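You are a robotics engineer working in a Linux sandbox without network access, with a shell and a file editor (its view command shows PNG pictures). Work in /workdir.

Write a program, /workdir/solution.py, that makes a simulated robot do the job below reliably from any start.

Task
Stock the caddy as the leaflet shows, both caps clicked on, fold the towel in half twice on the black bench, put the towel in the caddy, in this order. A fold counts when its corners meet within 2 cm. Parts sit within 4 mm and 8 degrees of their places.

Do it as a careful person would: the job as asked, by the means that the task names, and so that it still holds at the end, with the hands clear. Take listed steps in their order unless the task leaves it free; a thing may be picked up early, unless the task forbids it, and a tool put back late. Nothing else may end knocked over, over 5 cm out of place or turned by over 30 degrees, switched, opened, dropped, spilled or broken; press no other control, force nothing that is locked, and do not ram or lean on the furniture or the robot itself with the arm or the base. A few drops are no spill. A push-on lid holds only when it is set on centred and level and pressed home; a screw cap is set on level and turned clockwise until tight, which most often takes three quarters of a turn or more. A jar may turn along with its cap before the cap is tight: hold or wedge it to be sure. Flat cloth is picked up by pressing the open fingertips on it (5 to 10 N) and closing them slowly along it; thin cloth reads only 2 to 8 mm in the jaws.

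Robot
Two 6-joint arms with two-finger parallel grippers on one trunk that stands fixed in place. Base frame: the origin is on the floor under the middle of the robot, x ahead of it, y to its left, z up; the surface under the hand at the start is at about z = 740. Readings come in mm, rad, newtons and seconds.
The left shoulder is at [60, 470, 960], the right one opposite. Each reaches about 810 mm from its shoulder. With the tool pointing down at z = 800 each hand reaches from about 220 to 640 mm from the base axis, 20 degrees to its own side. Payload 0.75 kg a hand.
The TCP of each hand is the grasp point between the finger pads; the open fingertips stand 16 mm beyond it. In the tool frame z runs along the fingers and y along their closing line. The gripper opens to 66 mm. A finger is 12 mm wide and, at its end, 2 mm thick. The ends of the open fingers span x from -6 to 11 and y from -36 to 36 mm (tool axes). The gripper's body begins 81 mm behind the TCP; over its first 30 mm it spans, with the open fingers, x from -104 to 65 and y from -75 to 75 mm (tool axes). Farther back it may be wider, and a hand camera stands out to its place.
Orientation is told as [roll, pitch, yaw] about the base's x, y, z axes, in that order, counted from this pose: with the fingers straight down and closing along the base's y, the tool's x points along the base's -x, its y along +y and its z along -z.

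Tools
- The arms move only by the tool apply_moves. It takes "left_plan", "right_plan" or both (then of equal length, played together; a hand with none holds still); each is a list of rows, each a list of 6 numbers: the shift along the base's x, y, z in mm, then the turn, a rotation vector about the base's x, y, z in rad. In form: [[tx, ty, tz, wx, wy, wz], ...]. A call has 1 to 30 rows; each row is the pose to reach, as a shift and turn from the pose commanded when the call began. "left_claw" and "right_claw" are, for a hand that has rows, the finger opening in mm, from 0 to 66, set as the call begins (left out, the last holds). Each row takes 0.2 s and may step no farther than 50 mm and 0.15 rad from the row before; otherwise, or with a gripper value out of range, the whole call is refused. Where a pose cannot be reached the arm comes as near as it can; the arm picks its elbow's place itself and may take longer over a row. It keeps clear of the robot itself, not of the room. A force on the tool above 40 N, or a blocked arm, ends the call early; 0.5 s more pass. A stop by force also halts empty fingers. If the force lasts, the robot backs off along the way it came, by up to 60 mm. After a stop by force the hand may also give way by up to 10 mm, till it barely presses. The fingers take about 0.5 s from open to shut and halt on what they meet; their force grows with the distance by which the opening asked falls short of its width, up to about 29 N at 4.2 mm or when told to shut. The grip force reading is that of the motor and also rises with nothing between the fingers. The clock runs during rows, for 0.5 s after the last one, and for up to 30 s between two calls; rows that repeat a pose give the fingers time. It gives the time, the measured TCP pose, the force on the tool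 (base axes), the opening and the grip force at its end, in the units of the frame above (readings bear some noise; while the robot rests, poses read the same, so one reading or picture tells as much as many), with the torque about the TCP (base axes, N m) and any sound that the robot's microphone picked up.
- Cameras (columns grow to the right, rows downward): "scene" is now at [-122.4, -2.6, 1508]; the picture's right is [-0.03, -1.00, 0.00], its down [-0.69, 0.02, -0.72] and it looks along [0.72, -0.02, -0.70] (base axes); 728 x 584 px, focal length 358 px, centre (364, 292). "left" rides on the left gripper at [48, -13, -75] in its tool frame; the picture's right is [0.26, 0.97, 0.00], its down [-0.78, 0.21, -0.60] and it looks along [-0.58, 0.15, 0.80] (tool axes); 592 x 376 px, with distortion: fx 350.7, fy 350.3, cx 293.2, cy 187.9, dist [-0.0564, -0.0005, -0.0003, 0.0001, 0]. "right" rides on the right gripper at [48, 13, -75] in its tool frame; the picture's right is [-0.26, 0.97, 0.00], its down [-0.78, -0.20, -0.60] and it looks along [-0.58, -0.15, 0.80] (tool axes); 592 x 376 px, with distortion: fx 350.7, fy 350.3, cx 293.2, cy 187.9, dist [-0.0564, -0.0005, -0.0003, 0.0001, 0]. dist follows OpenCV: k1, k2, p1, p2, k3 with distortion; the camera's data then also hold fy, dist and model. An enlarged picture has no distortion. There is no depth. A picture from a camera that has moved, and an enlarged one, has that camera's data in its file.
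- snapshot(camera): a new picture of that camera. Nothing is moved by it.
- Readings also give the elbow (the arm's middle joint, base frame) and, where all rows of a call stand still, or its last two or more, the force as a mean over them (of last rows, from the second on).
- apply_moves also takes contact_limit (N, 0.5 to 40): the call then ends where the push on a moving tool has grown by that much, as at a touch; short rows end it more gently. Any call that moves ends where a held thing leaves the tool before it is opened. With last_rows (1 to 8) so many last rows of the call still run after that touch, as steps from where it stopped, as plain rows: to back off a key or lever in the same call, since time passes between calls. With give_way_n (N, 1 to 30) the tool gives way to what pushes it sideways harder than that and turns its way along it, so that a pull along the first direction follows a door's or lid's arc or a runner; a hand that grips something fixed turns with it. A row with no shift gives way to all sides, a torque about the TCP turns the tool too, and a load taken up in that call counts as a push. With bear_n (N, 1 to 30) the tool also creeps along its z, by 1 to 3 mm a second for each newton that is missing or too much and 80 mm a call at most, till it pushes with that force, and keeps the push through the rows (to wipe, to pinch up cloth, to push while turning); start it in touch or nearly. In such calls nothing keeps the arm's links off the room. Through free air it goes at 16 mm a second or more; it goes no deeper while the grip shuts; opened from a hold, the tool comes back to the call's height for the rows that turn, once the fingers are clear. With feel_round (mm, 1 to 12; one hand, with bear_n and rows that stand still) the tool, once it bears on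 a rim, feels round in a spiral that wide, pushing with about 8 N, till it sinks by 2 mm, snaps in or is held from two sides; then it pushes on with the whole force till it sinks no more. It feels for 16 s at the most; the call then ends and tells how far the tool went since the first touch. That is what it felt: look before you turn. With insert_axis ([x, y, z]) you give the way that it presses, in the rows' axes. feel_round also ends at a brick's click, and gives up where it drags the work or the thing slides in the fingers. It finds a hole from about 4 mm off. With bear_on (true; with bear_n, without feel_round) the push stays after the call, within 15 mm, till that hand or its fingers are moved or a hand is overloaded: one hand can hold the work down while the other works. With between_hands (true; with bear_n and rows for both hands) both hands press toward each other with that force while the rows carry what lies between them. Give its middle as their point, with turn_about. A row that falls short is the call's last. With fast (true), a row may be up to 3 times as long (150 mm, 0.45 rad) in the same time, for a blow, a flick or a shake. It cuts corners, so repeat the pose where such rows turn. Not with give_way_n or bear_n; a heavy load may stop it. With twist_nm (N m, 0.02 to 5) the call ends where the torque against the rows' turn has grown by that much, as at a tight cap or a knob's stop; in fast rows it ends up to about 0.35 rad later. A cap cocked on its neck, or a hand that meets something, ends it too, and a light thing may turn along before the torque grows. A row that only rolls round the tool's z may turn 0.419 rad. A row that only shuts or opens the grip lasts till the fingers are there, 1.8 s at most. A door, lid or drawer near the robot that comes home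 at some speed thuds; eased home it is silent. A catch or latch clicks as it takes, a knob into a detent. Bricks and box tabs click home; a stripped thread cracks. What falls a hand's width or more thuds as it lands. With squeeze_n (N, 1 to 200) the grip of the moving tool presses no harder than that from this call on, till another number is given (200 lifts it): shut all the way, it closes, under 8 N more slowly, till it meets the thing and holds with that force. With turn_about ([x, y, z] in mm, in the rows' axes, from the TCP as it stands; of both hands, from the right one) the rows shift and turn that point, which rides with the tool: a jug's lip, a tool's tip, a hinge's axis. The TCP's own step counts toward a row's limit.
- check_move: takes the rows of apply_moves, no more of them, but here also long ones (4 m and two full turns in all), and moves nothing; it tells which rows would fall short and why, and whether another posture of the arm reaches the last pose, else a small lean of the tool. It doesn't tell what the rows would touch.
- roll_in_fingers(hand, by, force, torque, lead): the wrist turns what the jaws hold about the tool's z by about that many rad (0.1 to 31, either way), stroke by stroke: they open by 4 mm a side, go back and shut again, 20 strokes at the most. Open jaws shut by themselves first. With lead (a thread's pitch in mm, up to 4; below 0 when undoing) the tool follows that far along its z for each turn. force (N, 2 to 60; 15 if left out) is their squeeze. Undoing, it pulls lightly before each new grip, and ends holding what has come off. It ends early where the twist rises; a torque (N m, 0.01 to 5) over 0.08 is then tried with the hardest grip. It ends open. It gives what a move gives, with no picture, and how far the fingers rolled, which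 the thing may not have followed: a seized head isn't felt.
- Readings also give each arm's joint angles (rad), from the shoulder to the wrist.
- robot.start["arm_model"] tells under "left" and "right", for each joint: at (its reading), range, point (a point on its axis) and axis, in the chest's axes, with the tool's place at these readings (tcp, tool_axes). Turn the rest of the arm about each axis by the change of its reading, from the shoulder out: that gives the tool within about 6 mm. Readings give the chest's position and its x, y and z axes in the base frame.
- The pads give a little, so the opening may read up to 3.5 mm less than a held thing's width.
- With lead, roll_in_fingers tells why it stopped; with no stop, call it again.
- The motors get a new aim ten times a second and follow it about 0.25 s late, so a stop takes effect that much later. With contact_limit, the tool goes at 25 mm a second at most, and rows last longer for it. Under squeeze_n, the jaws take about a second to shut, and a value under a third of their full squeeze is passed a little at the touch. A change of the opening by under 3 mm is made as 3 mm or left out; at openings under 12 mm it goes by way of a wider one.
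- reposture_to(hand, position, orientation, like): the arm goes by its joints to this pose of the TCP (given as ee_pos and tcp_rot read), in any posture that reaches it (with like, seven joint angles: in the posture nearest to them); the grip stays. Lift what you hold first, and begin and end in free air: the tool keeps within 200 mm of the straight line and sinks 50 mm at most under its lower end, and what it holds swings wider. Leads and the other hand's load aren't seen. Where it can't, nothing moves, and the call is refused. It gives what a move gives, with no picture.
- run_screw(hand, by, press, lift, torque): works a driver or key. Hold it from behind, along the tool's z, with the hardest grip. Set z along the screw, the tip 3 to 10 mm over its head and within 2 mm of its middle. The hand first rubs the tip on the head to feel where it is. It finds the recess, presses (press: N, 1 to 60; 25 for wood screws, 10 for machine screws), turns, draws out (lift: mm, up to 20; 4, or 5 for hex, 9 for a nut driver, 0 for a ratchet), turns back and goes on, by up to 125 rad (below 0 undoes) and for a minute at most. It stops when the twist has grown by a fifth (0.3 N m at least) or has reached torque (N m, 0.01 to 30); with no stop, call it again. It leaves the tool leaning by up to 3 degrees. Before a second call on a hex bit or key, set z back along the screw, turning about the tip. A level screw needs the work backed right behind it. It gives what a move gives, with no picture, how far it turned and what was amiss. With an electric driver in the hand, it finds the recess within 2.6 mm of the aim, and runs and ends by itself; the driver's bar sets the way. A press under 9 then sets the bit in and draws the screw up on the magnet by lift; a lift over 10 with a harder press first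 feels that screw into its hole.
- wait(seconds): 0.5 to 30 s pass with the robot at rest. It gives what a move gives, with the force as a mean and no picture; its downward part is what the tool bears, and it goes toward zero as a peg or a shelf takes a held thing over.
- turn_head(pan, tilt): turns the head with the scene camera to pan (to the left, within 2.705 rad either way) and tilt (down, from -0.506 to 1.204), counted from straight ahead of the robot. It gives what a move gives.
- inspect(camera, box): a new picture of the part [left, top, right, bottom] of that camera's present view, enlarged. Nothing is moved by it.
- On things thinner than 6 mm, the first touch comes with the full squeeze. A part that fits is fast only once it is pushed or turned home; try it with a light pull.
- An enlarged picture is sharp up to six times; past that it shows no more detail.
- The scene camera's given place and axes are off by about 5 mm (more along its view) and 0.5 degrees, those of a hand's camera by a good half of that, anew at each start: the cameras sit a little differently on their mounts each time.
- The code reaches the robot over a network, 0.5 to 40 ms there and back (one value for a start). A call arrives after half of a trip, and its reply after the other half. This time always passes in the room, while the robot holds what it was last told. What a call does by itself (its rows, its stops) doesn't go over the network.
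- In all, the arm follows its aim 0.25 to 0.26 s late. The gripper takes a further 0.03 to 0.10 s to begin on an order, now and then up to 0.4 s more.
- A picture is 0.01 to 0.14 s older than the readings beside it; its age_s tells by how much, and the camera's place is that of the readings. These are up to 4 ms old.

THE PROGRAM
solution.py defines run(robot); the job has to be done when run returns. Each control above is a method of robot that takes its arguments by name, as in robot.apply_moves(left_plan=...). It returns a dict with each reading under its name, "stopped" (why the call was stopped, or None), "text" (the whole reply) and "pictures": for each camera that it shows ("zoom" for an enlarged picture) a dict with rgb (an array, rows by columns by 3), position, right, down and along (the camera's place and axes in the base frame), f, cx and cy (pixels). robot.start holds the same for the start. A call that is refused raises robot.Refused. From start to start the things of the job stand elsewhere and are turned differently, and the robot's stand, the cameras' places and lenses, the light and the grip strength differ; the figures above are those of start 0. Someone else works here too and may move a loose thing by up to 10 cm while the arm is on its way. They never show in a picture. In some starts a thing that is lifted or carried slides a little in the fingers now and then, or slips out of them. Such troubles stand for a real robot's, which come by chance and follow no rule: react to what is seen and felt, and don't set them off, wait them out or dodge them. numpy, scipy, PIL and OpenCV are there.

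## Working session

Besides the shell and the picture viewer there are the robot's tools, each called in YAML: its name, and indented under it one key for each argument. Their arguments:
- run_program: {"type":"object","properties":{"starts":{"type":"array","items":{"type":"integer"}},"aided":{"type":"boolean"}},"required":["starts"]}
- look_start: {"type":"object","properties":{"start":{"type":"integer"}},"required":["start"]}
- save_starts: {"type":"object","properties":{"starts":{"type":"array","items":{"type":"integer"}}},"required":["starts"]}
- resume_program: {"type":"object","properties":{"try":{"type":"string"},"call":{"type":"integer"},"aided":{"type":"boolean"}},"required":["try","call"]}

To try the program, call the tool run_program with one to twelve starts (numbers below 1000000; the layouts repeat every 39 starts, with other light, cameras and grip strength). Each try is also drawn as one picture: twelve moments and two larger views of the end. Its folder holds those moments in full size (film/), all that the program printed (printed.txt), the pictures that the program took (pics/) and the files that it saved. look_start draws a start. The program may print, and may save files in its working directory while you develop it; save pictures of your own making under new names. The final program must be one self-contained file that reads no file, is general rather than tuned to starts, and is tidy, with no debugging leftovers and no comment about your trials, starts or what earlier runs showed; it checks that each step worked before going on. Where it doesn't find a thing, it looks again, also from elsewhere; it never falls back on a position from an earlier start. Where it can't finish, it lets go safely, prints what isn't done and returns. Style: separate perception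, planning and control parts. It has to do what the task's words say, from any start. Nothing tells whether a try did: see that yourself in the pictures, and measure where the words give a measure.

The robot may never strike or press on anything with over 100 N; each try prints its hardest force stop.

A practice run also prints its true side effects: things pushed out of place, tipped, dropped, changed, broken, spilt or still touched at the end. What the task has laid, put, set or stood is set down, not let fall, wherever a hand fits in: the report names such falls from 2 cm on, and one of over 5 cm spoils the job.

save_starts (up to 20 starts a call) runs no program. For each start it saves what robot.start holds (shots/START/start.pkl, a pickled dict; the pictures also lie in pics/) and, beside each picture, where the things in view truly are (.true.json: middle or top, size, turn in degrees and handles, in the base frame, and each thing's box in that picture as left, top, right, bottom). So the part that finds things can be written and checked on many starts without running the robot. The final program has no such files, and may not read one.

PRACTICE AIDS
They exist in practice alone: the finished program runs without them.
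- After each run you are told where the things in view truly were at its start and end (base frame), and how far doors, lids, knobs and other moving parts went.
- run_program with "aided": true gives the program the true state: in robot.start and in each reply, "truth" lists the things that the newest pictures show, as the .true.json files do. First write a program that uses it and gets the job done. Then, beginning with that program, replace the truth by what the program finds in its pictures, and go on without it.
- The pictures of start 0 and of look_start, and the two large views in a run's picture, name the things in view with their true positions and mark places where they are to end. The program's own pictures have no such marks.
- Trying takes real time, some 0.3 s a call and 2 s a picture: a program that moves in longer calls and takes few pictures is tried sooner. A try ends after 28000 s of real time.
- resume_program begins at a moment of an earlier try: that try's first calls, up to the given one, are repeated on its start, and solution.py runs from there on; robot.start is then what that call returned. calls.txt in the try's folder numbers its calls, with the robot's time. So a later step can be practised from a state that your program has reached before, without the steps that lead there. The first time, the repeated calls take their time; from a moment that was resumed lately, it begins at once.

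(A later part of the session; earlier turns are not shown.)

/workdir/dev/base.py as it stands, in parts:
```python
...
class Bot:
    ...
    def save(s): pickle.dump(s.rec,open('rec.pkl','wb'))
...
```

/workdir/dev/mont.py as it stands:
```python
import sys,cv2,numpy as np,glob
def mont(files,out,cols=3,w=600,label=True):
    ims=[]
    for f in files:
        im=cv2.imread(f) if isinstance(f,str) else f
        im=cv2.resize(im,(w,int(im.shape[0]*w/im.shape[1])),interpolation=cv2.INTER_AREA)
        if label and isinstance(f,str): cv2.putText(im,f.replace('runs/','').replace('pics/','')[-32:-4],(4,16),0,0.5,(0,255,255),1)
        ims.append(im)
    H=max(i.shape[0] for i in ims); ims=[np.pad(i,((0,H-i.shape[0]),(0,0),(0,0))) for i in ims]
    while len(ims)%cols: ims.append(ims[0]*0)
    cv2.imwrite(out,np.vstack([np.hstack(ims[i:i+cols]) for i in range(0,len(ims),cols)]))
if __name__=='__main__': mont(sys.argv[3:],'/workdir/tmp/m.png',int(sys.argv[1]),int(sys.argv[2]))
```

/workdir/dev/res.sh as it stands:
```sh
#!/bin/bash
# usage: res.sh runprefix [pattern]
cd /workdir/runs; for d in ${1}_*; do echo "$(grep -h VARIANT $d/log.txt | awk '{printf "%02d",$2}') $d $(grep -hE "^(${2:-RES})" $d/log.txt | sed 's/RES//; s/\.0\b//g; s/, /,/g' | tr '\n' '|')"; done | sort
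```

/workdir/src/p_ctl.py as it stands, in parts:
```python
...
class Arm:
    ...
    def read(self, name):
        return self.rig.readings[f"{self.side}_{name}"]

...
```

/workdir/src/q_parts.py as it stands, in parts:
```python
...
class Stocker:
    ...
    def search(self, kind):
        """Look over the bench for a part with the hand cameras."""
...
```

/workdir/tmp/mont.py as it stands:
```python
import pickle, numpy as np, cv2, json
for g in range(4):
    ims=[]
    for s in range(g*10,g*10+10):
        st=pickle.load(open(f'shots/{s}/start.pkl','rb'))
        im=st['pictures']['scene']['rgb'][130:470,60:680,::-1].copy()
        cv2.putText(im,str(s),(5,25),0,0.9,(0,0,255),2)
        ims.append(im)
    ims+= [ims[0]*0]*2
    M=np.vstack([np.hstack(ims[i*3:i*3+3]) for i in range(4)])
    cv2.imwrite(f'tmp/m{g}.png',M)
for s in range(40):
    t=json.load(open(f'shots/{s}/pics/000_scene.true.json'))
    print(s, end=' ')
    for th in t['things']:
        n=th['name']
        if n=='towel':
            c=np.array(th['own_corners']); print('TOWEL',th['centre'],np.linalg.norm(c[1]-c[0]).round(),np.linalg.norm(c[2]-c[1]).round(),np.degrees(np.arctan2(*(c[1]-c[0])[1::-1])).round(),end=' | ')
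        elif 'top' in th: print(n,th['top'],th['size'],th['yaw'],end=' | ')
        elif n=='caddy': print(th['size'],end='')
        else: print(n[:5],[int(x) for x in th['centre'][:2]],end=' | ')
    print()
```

```bash
cd /workdir && cat > tmp/a11.py <<'EOF'
import glob,re,sys,ast,numpy as np
def L(s): return np.array(ast.literal_eval(re.search(r'\[[^\]]*\]',s).group(0)))
rows=[]
for run in sorted(sum((glob.glob(f'runs/{r}_*') for r in sys.argv[1:]),[])):
    try: lines=open(run+'/log.txt').read().split('\n')
    except: continue
    for i,l in enumerate(lines):
        if l.startswith('true miss') and lines[i-1].startswith('line up') and i+3<len(lines):
            k=[j for j in range(i+1,i+4) if "'bear_n': 16" in lines[j] or 'snap' in lines[j]]
            if not k or any(x.startswith('held') for x in lines[i+1:k[0]]): continue
            t=L(l); tilt=int(l.split()[-1])
            if tilt>6: continue
            p0=L([x for x in lines[:i] if x.startswith(' # ')][-1])
            s=f"{run[5:].replace('start','')} {'thin' if L(lines[i-3].split('true')[1])[2]>835 else 'thck'} {t.round(1).tolist()} t{tilt}"
            tp=float(lines[i+1].split()[2])
            for j in range(i+1,i+4):
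                if 'apply' not in lines[j] or (j>i+1 and 'bear_n' not in lines[j]): break
                d=L(lines[j])-p0; tt=float(lines[j].split()[2])
                s+=f" |{(d+t).round(1).tolist()} {tt-tp:.0f}s"+(' SNAP' if 'snap' in lines[j] else '')+(' sank' if 'it sank' in lines[j] else ''); tp=tt
            rows.append((np.hypot(t[0]+.4,t[1]),s.replace(', ',',')))
for r in sorted(rows): print(r[1])
EOF
python3 tmp/a11.py 037 038
```

```text
038_7 thck [-0.4,0.0,14.0] t2 |[-1.4,1.0,5.8] 0s |[-1.1,1.1,-0.6] 2s SNAP sank
037_12 thin [-0.4,-0.4,14.5] t0 |[1.0,-2.0,8.6] 0s |[-1.4,0.2,0.3] 8s SNAP sank
037_26 thin [0.3,-0.2,16.5] t3 |[0.0,-2.0,7.6] 0s |[-1.5,0.0,-0.7] 5s SNAP sank
037_12 thck [-0.4,1.0,16.0] t1 |[-0.7,2.1,12.6] 0s |[-0.5,1.0,-0.8] 5s SNAP sank
038_0 thck [-0.4,-1.0,12.0] t1 |[-1.0,-0.7,6.6] 0s |[-0.6,-0.7,0.3] 3s SNAP sank
038_2 thck [0.6,0.0,14.0] t2 |[-0.7,-0.1,7.4] 0s |[-0.7,0.8,0.2] 3s SNAP sank
038_3 thck [0.6,0.0,14.0] t2 |[-0.3,-0.5,7.6] 0s |[0.1,-0.8,0.0] 2s SNAP sank
038_5 thck [0.6,0.0,15.0] t1 |[-0.5,0.0,6.6] 0s |[-0.2,-0.1,0.1] 2s SNAP sank
037_3 thin [0.6,-0.4,14.5] t1 |[-0.0,-0.6,7.2] 0s |[-0.3,0.3,0.3] 3s SNAP sank
037_31 thin [0.6,-0.4,15.5] t1 |[-0.3,-0.5,4.1] 0s |[-0.2,-0.0,-0.1] 2s SNAP sank
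037_6 thin [0.6,-0.4,16.5] t2 |[1.0,-1.1,12.9] 0s |[-0.1,0.7,-0.9] 14s sank |[2.3,0.2,-1.7] 9s SNAP sank
038_12 thin [0.6,-0.4,14.5] t0 |[1.8,-1.1,9.8] 0s |[-1.9,0.7,0.2] 8s SNAP sank
037_6 thck [0.6,-0.5,16.0] t1 |[-2.3,9.7,10.2] 0s |[5.7,13.4,7.0] 18s |[14.1,16.8,0.9] 8s sank
037_17 thin [-0.4,-1.4,15.5] t1 |[3.0,-1.2,10.3] 0s |[-1.3,0.0,1.7] 8s SNAP sank
038_4 thck [-1.4,-1.0,14.0] t1 |[-1.0,-0.2,6.6] 0s |[-0.6,-0.4,0.2] 2s SNAP sank
037_35 thck [0.6,-1.0,13.0] t1 |[0.9,-1.3,7.7] 0s |[0.5,-0.8,-1.2] 6s SNAP sank
038_12 thck [0.6,-1.0,15.0] t1 |[1.4,-1.3,10.3] 0s |[0.3,-0.2,-0.2] 5s SNAP sank
038_9 thck [0.6,-1.0,16.0] t2 |[2.3,-0.3,8.2] 0s |[3.3,0.9,2.0] 17s |[1.0,1.3,-8.1] 4s SNAP sank
037_6 thck [0.6,1.2,18.0] t1 |[0.8,6.7,11.1] 0s |[7.3,7.3,7.3] 18s |[8.7,9.2,3.8] 17s
038_1 thin [0.6,-1.4,12.5] t2 |[1.9,-1.7,8.5] 0s |[-0.5,-0.4,0.0] 11s sank |[-0.6,0.1,-0.4] 4s SNAP sank
037_26 thck [-0.5,-1.8,16.0] t3 |[-1.3,-2.8,8.3] 0s |[3.0,-0.3,0.7] 3s sank |[1.1,-1.3,-8.0] 11s SNAP sank
037_8 thck [-0.4,2.0,16.0] t0 |[0.1,2.0,8.7] 0s |[-1.4,0.9,-1.4] 5s SNAP sank
038_1 thck [-0.4,-2.0,13.0] t1 |[0.1,-0.9,6.8] 0s |[-0.2,-1.0,0.2] 2s SNAP sank
037_35 thin [1.6,-0.4,15.5] t1 |[1.7,1.9,9.7] 0s |[-2.8,0.2,-0.4] 8s SNAP sank
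037_36 thin [1.6,-0.4,14.5] t1 |[1.9,0.9,8.1] 0s |[-2.8,0.2,-1.0] 16s sank |[-3.0,0.4,-2.5] 7s SNAP sank
038_6 thin [1.6,-0.4,15.5] t2 |[2.5,-2.1,7.9] 0s |[10.9,-0.6,1.7] 6s sank |[17.9,-0.1,-57.6] 10s
037_13 thin [1.6,0.6,14.5] t1 |[0.5,0.9,7.3] 0s |[-0.1,2.0,-0.3] 6s SNAP sank
037_8 thin [1.6,0.6,14.5] t0 |[1.6,-0.2,7.5] 0s |[2.0,0.7,-0.1] 6s sank |[0.6,0.5,-0.8] 12s SNAP sank
037_13 thck [0.6,-2.0,17.0] t2 |[-0.6,-2.5,7.9] 0s |[-2.8,0.0,0.0] 15s SNAP sank
037_3 thck [1.6,-1.0,17.0] t1 |[1.2,-1.8,9.0] 0s |[-2.3,-0.8,0.4] 6s SNAP sank
037_31 thck [1.6,-1.0,16.0] t1 |[1.1,-0.4,6.3] 0s |[0.8,0.0,-1.0] 3s SNAP sank
038_9 thin [1.6,-1.4,14.5] t2 |[-0.4,-0.2,6.5] 0s |[0.1,-0.0,-1.9] 2s SNAP sank
038_26 thin [2.1,-0.2,14.5] t2 |[3.7,-1.0,11.2] 0s |[14.3,1.0,-6.9] 16s sank |[23.6,0.5,-63.2] 8s sank
038_32 thin [1.6,1.6,14.5] t3 |[2.2,-0.4,7.7] 0s |[9.9,-0.4,0.8] 10s sank |[19.4,-1.1,-62.6] 9s
037_17 thck [-2.4,2.0,16.0] t0 |[-1.1,1.2,10.6] 0s |[0.9,0.3,-0.2] 6s sank |[0.8,0.4,-1.8] 5s SNAP sank
037_36 thck [-0.4,3.0,17.0] t2 |[1.2,3.2,11.3] 0s |[-1.2,-0.5,-0.7] 11s SNAP sank
038_0 thin [2.6,-0.4,13.5] t0 |[2.9,0.7,8.2] 0s |[-1.8,-0.8,0.2] 7s SNAP sank
038_2 thin [2.6,-0.4,14.5] t1 |[2.1,-0.9,8.6] 0s |[2.4,0.4,0.0] 6s sank |[1.9,0.0,-3.8] 12s SNAP sank
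038_3 thin [2.6,-0.4,15.5] t1 |[2.7,-0.7,9.8] 0s |[15.7,0.0,-3.7] 18s sank |[24.8,-1.3,-53.5] 9s sank
038_3 thin [2.6,0.6,17.5] t1 |[2.8,0.7,8.5] 0s |[-1.8,-0.1,0.3] 7s SNAP sank
038_4 thin [2.6,0.6,14.5] t1 |[2.8,0.3,8.4] 0s |[2.1,0.2,-3.9] 10s SNAP sank
038_7 thin [2.6,0.6,15.5] t2 |[2.6,0.5,8.3] 0s |[1.9,1.5,-0.8] 12s sank |[3.5,0.6,-26.2] 15s SNAP sank
038_32 thin [2.6,1.6,15.5] t2 |[1.9,0.4,7.9] 0s |[1.8,1.7,-0.9] 6s sank |[1.6,1.1,-1.5] 17s
038_26 thin [3.6,-0.4,15.5] t3 |[3.9,0.3,8.0] 0s |[7.6,4.1,-1.3] 17s |[11.7,5.7,-65.2] 13s sank
038_5 thin [3.6,-1.4,14.5] t1 |[4.1,-2.2,8.4] 0s |[-0.4,0.2,-0.8] 8s SNAP sank
038_6 thin [3.8,-1.2,17.5] t1 |[3.4,-1.2,9.1] 0s |[11.6,-0.5,1.9] 6s sank |[20.0,-0.8,-57.5] 10s
038_32 thin [2.6,3.6,17.5] t4 |[1.6,2.4,8.5] 0s |[1.4,2.0,-0.3] 11s sank |[1.1,1.2,-0.8] 17s
037_6 thck [-1.3,8.2,16.0] t2 |[-1.1,8.1,8.7] 0s |[-5.3,4.7,5.4] 18s |[-6.3,4.1,5.2] 17s
037_6 thck [-0.4,9.0,16.0] t1 |[-0.6,13.1,9.0] 0s |[-6.3,10.8,6.7] 17s |[-13.2,7.3,2.1] 17s
037_6 thck [1.1,9.4,15.0] t1 |[1.3,9.6,8.4] 0s |[-2.7,7.4,5.8] 18s |[-3.1,7.3,5.5] 17s
037_6 thck [0.6,11.0,16.0] t1 |[0.4,12.1,8.0] 0s |[-1.1,10.7,6.9] 17s
037_6 thck [-1.2,11.2,16.0] t1 |[-0.4,10.7,9.7] 0s |[11.9,11.9,1.5] 6s sank |[14.9,10.5,-4.4] 18s
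038_26 thin [-7.4,-25.6,19.5] t5 |[-7.8,-26.7,10.9] 0s |[-10.6,-29.3,-2.5] 18s |[-10.8,-30.6,-2.6] 17s
038_26 thin [-9.4,-25.5,20.5] t3 |[-8.7,-25.1,11.7] 0s |[-3.8,-25.1,-1.8] 18s |[-3.5,-25.4,-2.1] 17s
038_26 thin [-7.9,-28.9,23.5] t4 |[-6.1,-29.5,13.2] 0s |[4.0,-28.6,-0.9] 18s |[5.4,-28.0,-0.6] 17s
038_26 thin [-13.5,44.5,16.5] t4 |[-12.9,44.5,11.2] 0s |[-18.2,41.3,-13.5] 12s |[-24.2,40.9,-14.5] 17s
```

```bash
cd /workdir && dev/res.sh 038 | cut -c1-420; for s in 0 3; do echo == $s; awk '/RES stocked/{f=1} f' runs/038_start$s/log.txt | cut -c1-260 | head -48; done
```

```text
00 038_start0 | stocked 386 414 316| sh 0.3 -1| op 4.1 6.2| is 569 138| FAIL 417 the towel measures 569 by 138 mm| FAIL 421 the towel's edge is not where it should be| FAIL 425 the towel's edge is not where it should be| FAIL 429 the towel's edge is not where it should be| undone 3|
00 038_start1 | stocked 379 412 311| sh -0.3 -2.3| op 4.8 4.2| is 410 155| F1 [9,-13] [9,-11]| sh 3.5| sh 1.7| op 6.3| mv 19 4 sl [0,0] pe [1,0] le [-0,-2]| is 208 159| 2 16 [[2,-3],[9,-10],[7,-14]]| W 16 [[4,-2],[7,-12],[5,-15]]| is 212 152| op 9| is 224 153| 3 14 [[4,-0],[10,-9],[10,-10]]| undone 0|
00 038_start12 | FAIL 196 a move was cut short (stopped in row 8 (right hand): the held thing le| stocked 436 409 310| sh -1 -0.8| op 4.3 4.1| is 406 152| F1 [7,-12] [9,-11]| sh -1.5| sh 1.6| op 6.2| mv 22 2 sl [0,0] pe [1,0] le [-1,-0]| is 205 154| 2 14 [[-3,-2],[9,-10],[1,-12]]| W 13 [[-0,-0],[7,-11],[1,-12]]| is 208 162| op 8.9| is 218 160| 3 19 [[4,9],[7,-10],[4,-7]]| undone 0|
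00 038_start2 | stocked 378 416 311| sh 1.5 0.2| op 4.1 4.6| is 413 150| F1 [9,-14] [5,-14]| sh -0.5| sh -0.1| op 6.5| mv 23 2 sl [0,0] pe [1,0] le [1,-2]| is 209 156| 2 16 [[-7,-5],[5,-14],[-2,-16]]| W 16 [[-5,-1],[1,-15],[-4,-15]]| is 210 157| op 11.6| is 226 160| 3 17 [[-0,4],[7,-12],[2,-6]]| undone 0|
00 038_start26 | FAIL 382 the cap does not go on| FAIL 456 the cap does not go on| FAIL 535 the cap does not go on| FREE a move was cut short (stopped in row 9 (right hand): the force on the | FAIL 628 the cap does not go on| FAIL 708 the cap does not go on| FAIL 779 the cap does not go on| undone 5|
00 038_start3 | FAIL 353 the cap does not go on| stocked 521 422 301| sh 1.2 0.2| op 7 4.3| is 321 189| FAIL 491 the towel measures 321 by 189 mm| sh -4.3| FAIL 502 the towel's edge is not where it should be| sh -3.8| FAIL 513 the towel's edge is not where it should be| sh -3.9| FAIL 525 the towel's edge is not where it should be| undone 3|
00 038_start32 | FAIL 346 the cap does not go on| FAIL 423 the cap does not go on| FAIL 491 the cap does not go on| FAIL 564 the cap does not go on| FAIL 639 the cap does not go on| FAIL 710 the cap does not go on| undone 5|
00 038_start4 | stocked 391 408 309| sh -3.4 0.8| op 4.1 4.1| is 403 153| F1 [9,-11] [6,-11]| sh 3.5| sh -1.8| op 7.1| mv 23 6 sl [0,2] pe [3,-2] le [-1,0]| is 200 165| 2 19 [[11,6],[6,-11],[17,-8]]| W 21 [[14,7],[4,-12],[15,-11]]| is 206 155| op 10.8| is 227 161| 3 21 [[13,16],[6,-3],[17,1]]| undone 0|
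00 038_start5 | stocked 426 407 306| sh -1.8 -1.3| op 4.2 4.2| is 402 155| F1 [9,-13] [4,-10]| sh 2.4| sh 0.9| op 5.9| FAIL 440 a move was cut short (stopped in row 5 (left hand): the force on the t| W 14 [[-0,2],[2,-11],[-1,-12]]| is 209 155| 2 14 [[0,-2],[-2,11],[1,12]]| op 8.8| is 218 159| 3 14 [[-1,9],[5,-3],[3,-4]]| undone 0|
00 038_start6 | FAIL 312 a move was cut short (stopped in row 1 (right hand): the held thing le| FAIL 420 the cap does not go on| FREE a move was cut short (stopped in row 12 (right hand): the force on the| FAIL 457 there is no clear way to grip it| FAIL 498 there is no clear way to grip it| FAIL 527 there is no clear way to grip it| FAIL 556 there is no clear way to grip it| undone 5|
00 038_start7 | stocked 394 404 304| sh -1.1 -4.4| op 4.1 4.1| is 402 155| F1 [10,-13] [11,-11]| sh 2.9| sh 1.2| op 6.8| mv 20 1 sl [0,0] pe [-0,1] le [-1,0]| is 200 160| 2 16 [[1,-1],[12,-11],[11,-12]]| W 16 [[6,3],[10,-13],[11,-12]]| is 204 162| op 9.9| is 222 155| 3 20 [[11,12],[15,-8],[18,1]]| undone 0|
00 038_start9 | stocked 387 410 310| sh 0.1 -1.9| op 4.6 4.6| is 402 153| F1 [8,-11] [5,-8]| sh 0.9| sh 1.5| op 6.8| mv 20 2 sl [0,0] pe [1,0] le [-0,-0]| is 207 154| 2 15 [[-7,0],[5,-9],[-3,-12]]| W 14 [[-3,3],[4,-9],[-2,-10]]| is 208 153| op 9.5| is 224 159| 3 15 [[-5,7],[3,-6],[-2,-7]]| undone 0|
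== 0
RES stocked 386 414 316
track [462.4, -382.2, 740.4] yaw -0.3 tilt 1.0 q 0.91 1.0 665 true [459.0, -375.0, 744.0] -90.0
towel [492.7, -37.7, 746.0] 414.0 313.7 1.01 corners [328.5, 161.1] [351.4, -241.0] [646.9, -234.1] [625.3, 165.5] true [[324.0, 167.0, 743.0], [346.0, -235.0, 743.0], [643.0, -228.0, 743.0], [621.0, 173.0, 743.0]]
 # 389 392.6 apply L [320.5, 122.7, 775.7] F [0.5, 0.8, 3.0] op 39.8 R [341.0, -201.6, 778.8] F [0.8, 1.6, 3.5] op 40.2 {'left_claw': 40.0, 'right_claw': 40.0} 
 # 390 393.3 apply L [319.9, 124.2, 773.6] F [4.0, -6.4, -3.8] op 39.8  
 # 391 394.0 apply L [321.8, 124.5, 777.2] F [4.6, -8.1, -3.5] op 39.8  
settled 2 [2.72, 0.88]
edge left [321.7, 127.4, 746.0] d -0.29
edge right [340.6, -204.7, 746.0] d 1.0
RES sh 0.3 -1.0
 # 394 396.6 apply L [469.4, 140.7, 765.9] F [-9.2, 7.1, 2.2] op 53.6 R [491.2, -219.6, 771.7] F [-6.2, -3.3, 2.1] op 54.3 {'left_claw': 54.0, 'right_claw': 54.0} 
 # 395 397.7 apply L [469.4, 136.4, 766.2] F [11.2, -7.2, -4.5] op 53.6 R [494.7, -219.2, 774.5] F [-0.6, -0.2, -4.3] op 54.3  
 # 396 398.6 apply L [470.4, 136.3, 772.2] F [10.5, -8.7, -4.5] op 53.6  
settled 2 [3.86, 1.34]
edge left [470.0, 156.6, 746.0] d 1.12
edge right [494.4, -235.6, 746.0] d -2.02
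 # 399 399.4 apply L [470.4, 136.3, 772.6] F [8.7, -6.6, -4.4] op 53.6 R [497.2, -218.1, 775.3] F [0.0, -0.2, -0.6] op 54.3  
 # 400 400.1 apply L [470.2, 136.6, 772.6] F [10.2, -8.9, -4.5] op 53.6 R [494.9, -217.8, 772.6] F [-0.8, -0.7, 3.0] op 54.3  
 # 401 400.9 apply L [470.2, 136.7, 772.7] F [6.6, -6.6, -4.9] op 53.6  
settled 3 [1.42, 0.98]
 # 402 401.8 apply L [470.5, 139.9, 762.3] F [-3.8, 1.4, 4.6] op 53.8 R [494.6, -214.6, 764.0] F [-0.1, 0.7, 2.6] op 54.3  
 # 403 403.3 apply L [472.3, 138.9, 760.4] F [-3.8, 2.9, 11.9] op 53.4 R [495.7, -214.4, 759.0] F [-8.0, -5.4, 14.3] op 54.3 {'bear_n': 9, 'insert_axis': [0.0, 0.0, -1.0]} 
pressed [2.03, 0.81, -2.6] [1.41, 2.74, -4.0]
 # 404 408.9 apply L [477.5, 139.2, 760.3] F [-2.4, 1.1, 10.9] op 11.3 R [498.1, -212.3, 759.2] F [-3.4, -1.8, 10.3] op 13.1 {'squeeze_n': 6, 'bear_n': 9, 'insert_axis': [0.0, 0.0, -1.0], 'left_claw': 0.0, 'right_claw': 0.0} 
 # 405 410.3 apply L [477.3, 138.7, 760.1] F [1.8, -1.0, 12.8] op 4.4 R [497.7, -212.2, 758.8] F [3.6, 1.4, 13.3] op 7.1 {'left_claw': 0.0, 'right_claw': 0.0, 'squeeze_n': 200, 'bear_n': 9, 'insert_axis': [0.0, 0.0, -1.0]} 
 # 406 411.4 apply L [469.8, 140.7, 774.4] F [-1.7, 0.8, -3.8] op 4.1 R [490.2, -213.8, 775.3] F [-0.1, -0.2, -4.7] op 6.2  
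RES op 4.1 6.2
 # 407 412.2 repos L [477.2, 136.6, 781.8] F [-0.9, 0.8, -3.8] op 4.1 {'hand': 'left'} 
 # 408 412.9 repos R [497.9, -209.3, 780.6] F [-0.9, 0.6, -4.4] op 6.2 {'hand': 'right'} 
 # 409 416.8 apply L [510.4, 328.9, 908.9] F [8.1, -4.1, -1.8] op 4.1 R [510.9, -23.4, 904.2] F [-9.7, -11.7, -0.8] op 4.6  
 # 410 420.3 apply L [354.1, 328.6, 760.4] F [4.0, -0.4, 3.8] op 4.1 R [355.5, -25.9, 761.4] F [1.3, 1.5, 3.8] op 4.6  
 # 411 422.0 apply L [353.4, 328.6, 759.9] F [0.9, -0.4, -0.1] op 24.2 R [355.4, -25.6, 761.3] F [0.7, 1.1, -0.8] op 23.5 {'left_claw': 24.0, 'right_claw': 24.0} 
 # 412 423.5 apply L [320.8, 327.3, 785.0] F [3.9, -3.3, -7.6] op 24.2 R [320.2, -26.5, 784.0] F [2.6, 7.8, -5.6] op 23.5  
 # 413 424.8 apply L [319.8, 326.6, 819.7] F [2.1, -1.7, -3.5] op 60.0 R [318.8, -27.0, 817.1] F [2.6, 6.6, -5.6] op 59.6 {'left_claw': 60.0, 'right_claw': 60.0} 
 # 414 430.2 apply L [340.3, 479.9, 1028.9] F [-5.2, -0.1, -4.0] op 60.0  
 # 415 435.5 apply R [339.0, -479.2, 1029.1] F [-5.6, 1.5, -3.5] op 59.6  
towel [446.6, -571.5, 752.0] 569.2 138.4 0.37 corners [287.6, -329.8] [601.4, -812.6] [615.0, -805.9] [397.8, -309.1] true [[398.0, -304.0, 747.0], [319.0, -441.0, 904.0], [307.0, -486.0, 889.0], [414.0, -320.0, 747.0]]
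RES is 569 138
RES FAIL 417 the towel measures 569 by 138 mm
PICF 418
track [462.6, -382.2, 740.5] yaw -0.4 tilt 0.9 q 0.85 0.95 665 true [459.0, -375.0, 744.0] -90.0
towel [446.4, -571.5, 752.0] 569.3 139.2 0.37 corners [287.6, -329.8] [601.4, -812.6] [614.9, -807.0] [397.8, -309.1] true [[398.0, -304.0, 747.0], [318.0, -440.0, 904.0], [309.0, -485.0, 889.0], [414.0, -320.0, 747.0]]
RES FAIL 421 the towel's edge is not where it should be
PICF 422
track [462.5, -382.1, 740.5] yaw -0.4 tilt 0.9 q 0.85 0.95 665 true [459.0, -375.0, 744.0] -90.0
towel [446.5, -571.4, 752.0] 569.5 138.9 0.37 corners [287.6, -329.8] [601.4, -812.6] [614.9, -808.2] [397.8, -309.1] true [[398.0, -304.0, 747.0], [319.0, -440.0, 904.0], [308.0, -485.0, 889.0], [414.0, -320.0, 747.0]]
RES FAIL 425 the towel's edge is not where it should be
PICF 426
== 3
RES stocked 521 422 301
track [354.2, -373.8, 740.4] yaw 0.1 tilt 0.7 q 0.94 1.0 660 true [356.0, -376.0, 744.0] -90.0
towel [367.5, -21.7, 746.0] 415.1 307.7 0.98 corners [229.6, 194.3] [218.6, -206.8] [492.1, -236.3] [522.3, 160.2] true [[236.0, 195.0, 743.0], [201.0, -206.0, 743.0], [496.0, -241.0, 743.0], [531.0, 159.0, 743.0]]
 # 464 527.6 apply L [527.9, 116.9, 773.1] F [-8.3, 5.3, 2.4] op 39.8 R [499.8, -206.3, 779.1] F [2.6, 0.3, 1.9] op 39.8 {'left_claw': 40.0, 'right_claw': 40.0} 
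 # 465 528.3 apply L [530.1, 114.8, 779.3] F [-2.6, 1.8, -2.6] op 39.8  
settled 1 [0.87, 1.08]
edge left [531.8, 117.9, 746.0] d 1.16
edge right [500.4, -208.8, 746.0] d 0.23
RES sh 1.2 0.2
 # 468 530.9 apply L [378.8, 141.2, 774.5] F [0.7, -0.4, 3.1] op 53.8 R [360.5, -211.5, 776.0] F [-0.2, -0.6, 1.7] op 53.8 {'left_claw': 54.0, 'right_claw': 54.0} 
 # 469 531.6 apply L [379.0, 142.8, 774.2] F [2.2, -2.9, -2.1] op 53.8  
 # 470 532.3 apply L [380.0, 144.2, 773.5] F [6.7, -6.5, -3.7] op 53.8  
settled 2 [2.74, 1.12]
edge left [382.8, 162.8, 746.0] d 1.32
edge right [358.8, -229.4, 746.0] d -1.2
 # 473 533.1 apply R [359.7, -212.2, 771.0] F [-2.7, -2.7, 2.8] op 53.8  
 # 474 533.8 apply R [359.9, -210.1, 771.0] F [2.7, 3.0, -4.4] op 53.8  
 # 475 534.5 apply R [360.9, -211.6, 772.2] F [1.4, 0.1, -5.3] op 53.8  
settled 3 [0.86, 0.99]
 # 476 535.4 apply L [380.4, 144.3, 762.4] F [1.3, -1.3, 2.7] op 53.8 R [362.3, -210.8, 764.3] F [-4.4, -3.5, 3.2] op 53.8  
 # 477 536.9 apply L [382.3, 142.5, 759.1] F [-3.2, 3.5, 13.3] op 53.4 R [363.6, -209.8, 759.3] F [-6.5, -5.3, 15.4] op 53.8 {'bear_n': 9, 'insert_axis': [0.0, 0.0, -1.0]} 
pressed [1.8, -1.94, -3.9] [2.74, 1.22, -3.7]
 # 478 542.0 apply L [386.3, 142.8, 758.2] F [0.6, -0.2, 12.2] op 11.7 R [366.8, -208.4, 759.7] F [-2.0, -2.9, 10.5] op 13.7 {'squeeze_n': 6, 'bear_n': 9, 'insert_axis': [0.0, 0.0, -1.0], 'left_claw': 0.0, 'right_claw': 0.0} 
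 # 479 542.9 apply L [386.1, 142.8, 758.1] F [0.5, 2.5, 13.7] op 7.4 R [367.8, -208.5, 759.6] F [-3.4, -3.6, 11.6] op 4.3 {'left_claw': 0.0, 'right_claw': 0.0, 'squeeze_n': 200, 'bear_n': 9, 'insert_axis': [0.0, 0.0, -1.0]} 
 # 480 544.0 apply L [377.4, 144.5, 773.8] F [-0.1, -2.8, -6.5] op 7.0 R [364.6, -209.5, 779.7] F [-0.6, 0.3, -4.8] op 4.3  
RES op 7.0 4.3
 # 481 544.7 repos L [384.7, 139.2, 778.8] F [-2.7, 0.5, -4.4] op 6.6 {'hand': 'left'} 
 # 482 545.4 repos R [369.1, -205.5, 782.2] F [-3.0, -2.1, -2.3] op 4.3 {'hand': 'right'} 
 # 483 549.6 apply L [521.8, 321.0, 904.0] F [-0.7, -1.4, 3.2] op 5.9 R [520.8, -31.0, 904.2] F [-11.9, -13.0, -1.7] op 4.3  
 # 484 553.1 apply L [368.7, 320.9, 759.9] F [2.3, -1.2, 3.6] op 5.1 R [363.0, -29.9, 758.7] F [1.9, 2.1, 2.8] op 3.9  
 # 485 554.2 apply L [367.9, 322.1, 759.7] F [1.7, -1.2, 2.8] op 24.2 R [365.7, -30.4, 761.3] F [0.9, 1.2, 5.6] op 23.4 {'left_claw': 24.0, 'right_claw': 24.0} 
 # 486 555.8 apply L [334.5, 320.6, 784.5] F [3.3, -3.3, -7.0] op 24.2 R [330.8, -30.6, 785.2] F [2.8, 8.6, -5.2] op 24.2  
 # 487 557.1 apply L [332.2, 319.8, 819.1] F [0.0, -1.9, -5.6] op 60.1 R [329.7, -30.9, 820.9] F [3.0, 8.1, -5.9] op 60.1 {'left_claw': 60.0, 'right_claw': 60.0} 
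 # 488 562.4 apply L [340.5, 479.7, 1030.5] F [-5.8, -0.4, -3.5] op 60.1  
 # 489 567.7 apply R [339.9, -479.8, 1029.3] F [-6.5, 1.9, -3.9] op 60.1  
towel [341.8, 411.3, 752.0] 321.0 188.7 0.36 corners [254.8, 539.4] [316.0, 253.7] [444.3, 270.5] [381.0, 563.0] true [[247.0, 442.0, 743.0], [411.0, 288.0, 743.0], [449.0, 267.0, 748.0], [324.0, 565.0, 744.0]]
RES is 321 189
RES FAIL 491 the towel measures 321 by 189 mm
PICF 492
track [354.1, -373.8, 740.4] yaw 0.1 tilt 0.7 q 0.94 1.0 660 true [356.0, -376.0, 744.0] -90.0
towel [341.8, 411.1, 752.0] 321.5 187.9 0.36 corners [254.0, 538.5] [316.0, 253.7] [444.3, 270.5] [380.1, 563.4] true [[247.0, 442.0, 743.0], [411.0, 288.0, 743.0], [449.0, 267.0, 748.0], [324.0, 565.0, 744.0]]
 # 496 572.5 apply L [454.7, 297.0, 783.4] F [0.6, 0.4, 3.4] op 40.2 {'left_claw': 40.0} 
settled 0 [1.43]
edge left [449.0, 297.8, 752.0] d -4.39
RES sh -4.3
 # 498 577.4 apply L [391.3, 256.7, 784.5] F [1.4, -0.2, 2.8] op 40.2 {'left_claw': 40.0} 
settled 0 [0.74]
edge left [389.0, 254.3, 752.0] d 2.49
```

```bash
cd /workdir && python3 dev/mont.py 2 750 runs/038_start0/p/418_*.png runs/038_start3/p/492_*.png
```

```text
(no output)
```

View /workdir/tmp/m.png

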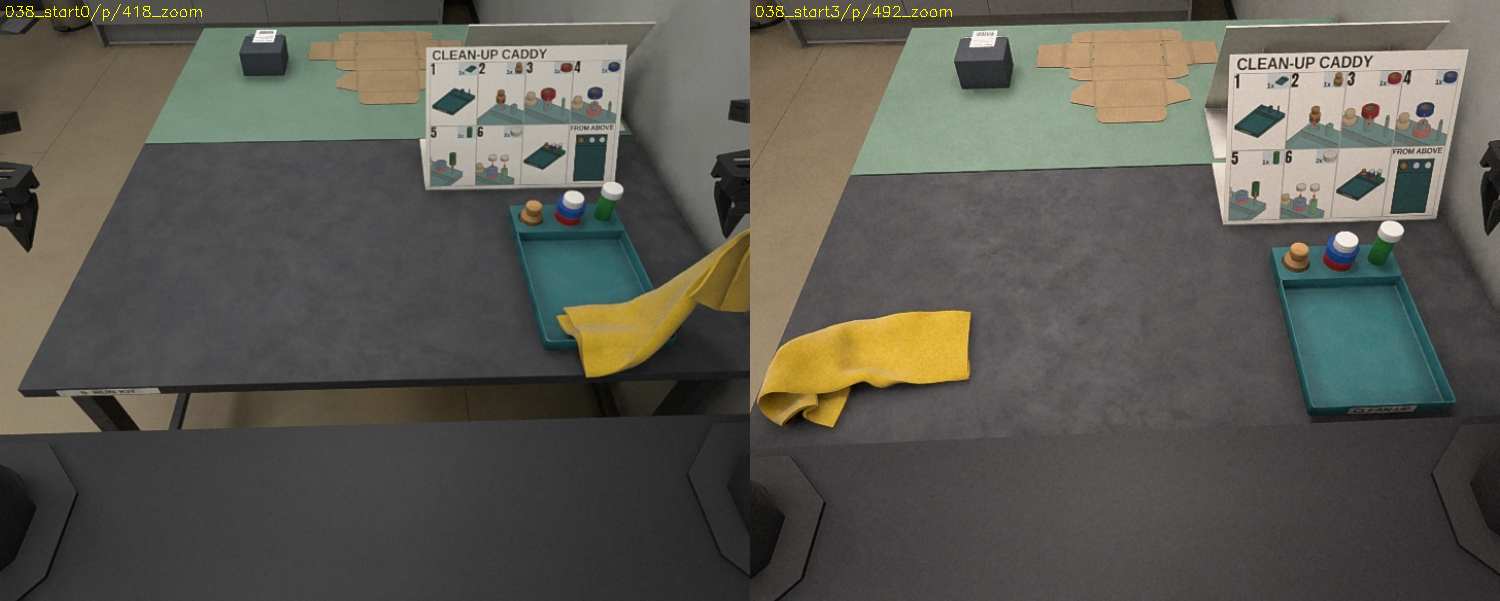

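```bash
cd /workdir && ls runs/038_start0 runs/038_start0/film; for r in 033 034 035 036 037 038; do for d in runs/${r}_*; do o=$(grep -m1 "^RES op" $d/log.txt | cut -c8-); f=$(grep -m1 "^RES F1" $d/log.txt | cut -c8- | sed 's/\.0//g; s/, /,/g'); p=$(grep -m1 "^pressed" $d/log.txt | cut -c9- | sed 's/, /,/g'); [ -n "$o" ] && echo "${d#runs/} op $o | $f | $p"; done; done | sed 's/_start/_/'
```

```text
runs/038_start0:
calls.txt
film
film.png
log.txt
p
pics
printed.txt
solution.py

runs/038_start0/film:
00_0s.png
01_27s.png
02_54s.png
03_72s.png
04_95s.png
05_124s.png
06_161s.png
07_201s.png
08_249s.png
09_293s.png
10_367s.png
11_437s.png
033_101 op 4.2 4.8 | [8,-10] [8,-8] | [3.12,-1.66,-1.2] [-0.07,-0.8,-3.9]
033_140 op 4.2 4.6 | [6,-11] [7,-9] | [2.01,-3.28,-1.2] [2.99,2.49,-3.5]
033_179 op 5.2 4.1 | [8,-13] [8,-11] | [-0.13,0.68,-1.6] [1.95,0.32,-3.8]
033_218 op 3.6 4.0 | [9,-13] [9,-11] | [-0.14,-0.13,-1.6] [2.78,1.58,-3.6]
033_23 op 5.2 4.9 | [7,-12] [5,-10] | [2.14,-0.84,-1.4] [0.69,-1.48,-3.8]
033_257 op 3.7 4.3 | [19,-13] [4,-12] | [1.92,-0.54,-1.4] [1.07,0.31,-3.7]
033_296 op 4.5 5.0 | [7,-11] [7,-9] | [3.13,-4.08,-1.2] [1.82,1.08,-3.9]
033_335 op 4.0 4.0 | [8,-12] [10,-10] | [2.65,-0.91,-1.4] [4.72,2.52,-3.4]
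033_374 op 4.0 3.7 | [12,-12] [7,-12] | [1.22,0.1,-1.4] [0.95,-0.17,-3.7]
033_413 op 4.2 2.9 | [8,-21] [-40,-61] | [0.68,0.43,-1.4] [0.51,-0.43,-3.9]
033_452 op 3.5 4.3 | [9,-12] [11,-10] | [1.83,-0.51,-1.3] [0.65,-0.76,-3.9]
033_62 op 4.4 4.4 | [10,-12] [8,-11] | [4.06,-2.07,-1.3] [3.03,1.66,-3.5]
034_101 op 3.8 3.8 | [28,-9] [6,-10] | [1.79,0.49,-1.2] [-0.17,-0.35,-4.1]
034_140 op 4.6 4.2 | [1,-10] [7,-9] | [3.32,-1.5,-1.1] [2.22,0.79,-3.6]
034_179 op 4.1 4.9 | [7,-13] [4,-10] | [0.56,-1.76,-1.4] [1.35,0.25,-3.9]
034_218 op 4.0 4.8 | [7,-14] [6,-10] | [2.32,-1.58,-1.4] [-0.83,-0.83,-3.9]
034_23 op 3.8 4.5 | [21,-10] [6,-10] | [2.14,-1.05,-1.3] [5.22,2.15,-3.5]
034_257 op 4.0 3.9 | [12,-14] [7,-13] | [2.62,-2.31,-1.2] [2.76,1.85,-3.6]
034_296 op 6.2 4.0 | [17,-19] [32,-23] | [3.23,-2.14,-0.6] [3.8,2.51,-3.5]
034_335 op 4.4 4.0 | [10,-11] [8,-9] | [0.83,-0.23,-1.4] [0.93,1.52,-3.6]
034_374 op 4.3 4.0 | [6,-12] [8,-11] | [2.74,-2.98,-1.4] [1.89,1.96,-3.6]
034_413 op 4.2 8.0 | [9,-11] [7,-8] | [3.73,-2.4,-1.3] [1.75,-0.31,-3.6]
034_452 op 3.8 5.4 | [8,-13] [4,-11] | [1.41,-0.26,-1.3] [2.31,1.95,-3.8]
034_62 op 4.4 4.4 | [8,-15] [5,-13] | [0.96,1.93,-1.7] [3.15,-0.19,-3.8]
035_1 op 5.1 5.7 | [8,-14] [4,-10] | [2.4,0.02,-3.6] [3.87,3.68,-3.9]
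035_101 op 3.8 3.8 | [6,-11] [9,-9] | [2.23,-2.02,-1.4] [0.62,0.17,-3.6]
035_15 op 6.2 5.8 | [4,-13] [7,-10] | [3.19,-2.85,-4.2] [3.79,3.62,-4.9]
035_179 op 3.5 4.9 | [7,-12] [7,-10] | [1.37,-0.77,-1.4] [1.1,0.44,-3.8]
035_218 op 4.2 5.2 | [12,-14] [12,-12] | [2.13,-1.18,-1.5] [0.29,0.09,-4.0]
035_23 op 3.8 3.8 | [8,-10] [8,-9] | [3.16,-1.63,-1.4] [1.04,0.24,-3.7]
035_335 op 3.8 4.6 | [8,-14] [9,-12] | [0.94,-1.26,-1.5] [1.46,-0.2,-3.9]
035_37 op 4.4 4.2 | [10,-13] [14,-14] | [0.17,-0.47,-4.3] [1.14,-0.47,-3.4]
035_452 op 5.1 4.6 | [9,-19] [-18,-18] | [1.12,0.23,-1.3] [2.0,0.39,-3.4]
035_62 op 5.5 5.7 | [7,-13] [5,-10] | [2.43,-0.67,-1.5] [1.81,0.11,-3.6]
035_9 op 4.2 3.8 | [7,-10] [10,-11] | [0.59,0.28,-4.2] [2.05,2.12,-4.4]
036_1 op 3.3 4.2 | [7,-14] [11,-12] | [2.54,-3.18,-3.4] [4.38,2.79,-4.1]
036_101 op 5.8 3.8 | [7,-14] [7,-12] | [0.09,0.16,-1.5] [1.04,-0.4,-3.8]
036_15 op 4.4 4.1 | [6,-12] [7,-13] | [4.76,-4.28,-4.0] [2.38,2.37,-4.7]
036_179 op 3.8 4.1 | [6,-12] [6,-11] | [-0.37,0.89,-1.6] [1.71,0.15,-3.5]
036_218 op 4.0 4.0 | [9,-11] [6,-9] | [2.88,-1.99,-1.3] [0.75,1.41,-3.6]
036_23 op 3.8 3.8 | [6,-11] [4,-11] | [2.01,-1.13,-1.5] [1.33,-0.36,-3.8]
036_27 op 4.2 4.2 | [8,-11] [8,-12] | [1.36,-0.43,-3.3] [0.59,-0.8,-4.8]
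036_335 op 4.2 5.2 | [5,-13] [5,-12] | [0.0,1.39,-1.5] [-0.17,1.06,-3.5]
036_37 op 5.7 4.4 | [8,-14] [9,-13] | [1.24,-0.44,-4.5] [0.34,0.45,-3.8]
036_452 op 5.7 4.1 | [8,-11] [9,-10] | [0.26,0.88,-1.5] [0.85,-0.06,-3.9]
036_62 op 6.1 4.0 | [7,-12] [6,-11] | [4.18,-3.04,-1.3] [0.98,0.79,-3.6]
036_9 op 3.4 3.8 | [10,-11] [8,-12] | [0.89,-0.89,-4.2] [2.28,1.52,-4.5]
037_13 op 4.2 4.2 | [13,-12] [12,-11] | [1.48,0.52,-5.3] [2.86,2.35,-2.4]
037_17 op 4.1 4.1 | [9,-10] [10,-10] | [-0.13,0.32,-4.1] [1.38,0.48,-4.5]
037_26 op 4.4 5.6 | [39,-5] [66,-12] | [1.33,1.05,-1.1] [-0.21,0.74,-3.2]
037_3 op 4.3 4.3 | [12,-25] [40,-34] | [2.14,-0.33,-4.3] [3.59,3.83,-3.6]
037_31 op 4.3 4.4 | [4,-13] [8,-14] | [2.56,-1.64,-3.7] [4.51,2.32,-3.6]
037_35 op 5.9 4.0 | [5,-12] [12,-9] | [-0.24,-1.6,-1.8] [3.38,1.8,-4.4]
037_36 op 4.8 4.2 | [7,-12] [9,-10] | [1.41,-1.69,-1.9] [2.18,1.58,-4.0]
037_6 op 4.5 4.1 | [6,-12] [8,-12] | [-0.35,1.02,-3.9] [2.57,2.22,-3.0]
037_8 op 4.6 4.3 | [10,-15] [10,-15] | [2.61,-2.4,-2.6] [3.91,1.14,-3.4]
038_0 op 4.1 6.2 |  | [2.03,0.81,-2.6] [1.41,2.74,-4.0]
038_1 op 4.8 4.2 | [9,-13] [9,-11] | [1.09,-0.56,-3.6] [1.85,2.68,-3.8]
038_12 op 4.3 4.1 | [7,-12] [9,-11] | [3.38,-1.32,-4.6] [1.96,2.08,-4.9]
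038_2 op 4.1 4.6 | [9,-14] [5,-14] | [0.98,0.21,-4.0] [3.73,1.56,-3.3]
038_3 op 7.0 4.3 |  | [1.8,-1.94,-3.9] [2.74,1.22,-3.7]
038_4 op 4.1 4.1 | [9,-11] [6,-11] | [2.48,-2.56,-1.5] [3.47,1.05,-4.3]
038_5 op 4.2 4.2 | [9,-13] [4,-10] | [0.07,0.07,-3.0] [0.07,0.72,-3.3]
038_7 op 4.1 4.1 | [10,-13] [11,-11] | [0.58,-0.03,-3.6] [0.46,1.01,-2.9]
038_9 op 4.6 4.6 | [8,-11] [5,-8] | [1.37,-1.13,-4.0] [3.16,1.95,-4.5]
```

```bash
cd /workdir && python3 -c "
from PIL import Image
im=Image.open('runs/038_start0/film.png'); print(im.size)
w,h=im.size; im.crop((0,h-620,w,h)).save('tmp/m.png')"; ls runs/038_start0/pics | tail -5; tail -5 runs/038_start0/calls.txt | cut -c1-200
```

```text
(1280, 1000)
469_zoom.png
470_zoom.json
470_zoom.png
471_zoom.json
471_zoom.png
426 436.4 s inspect
427 436.5 s inspect
428 436.7 s inspect
429 436.7 s inspect
430 436.8 s inspect
```

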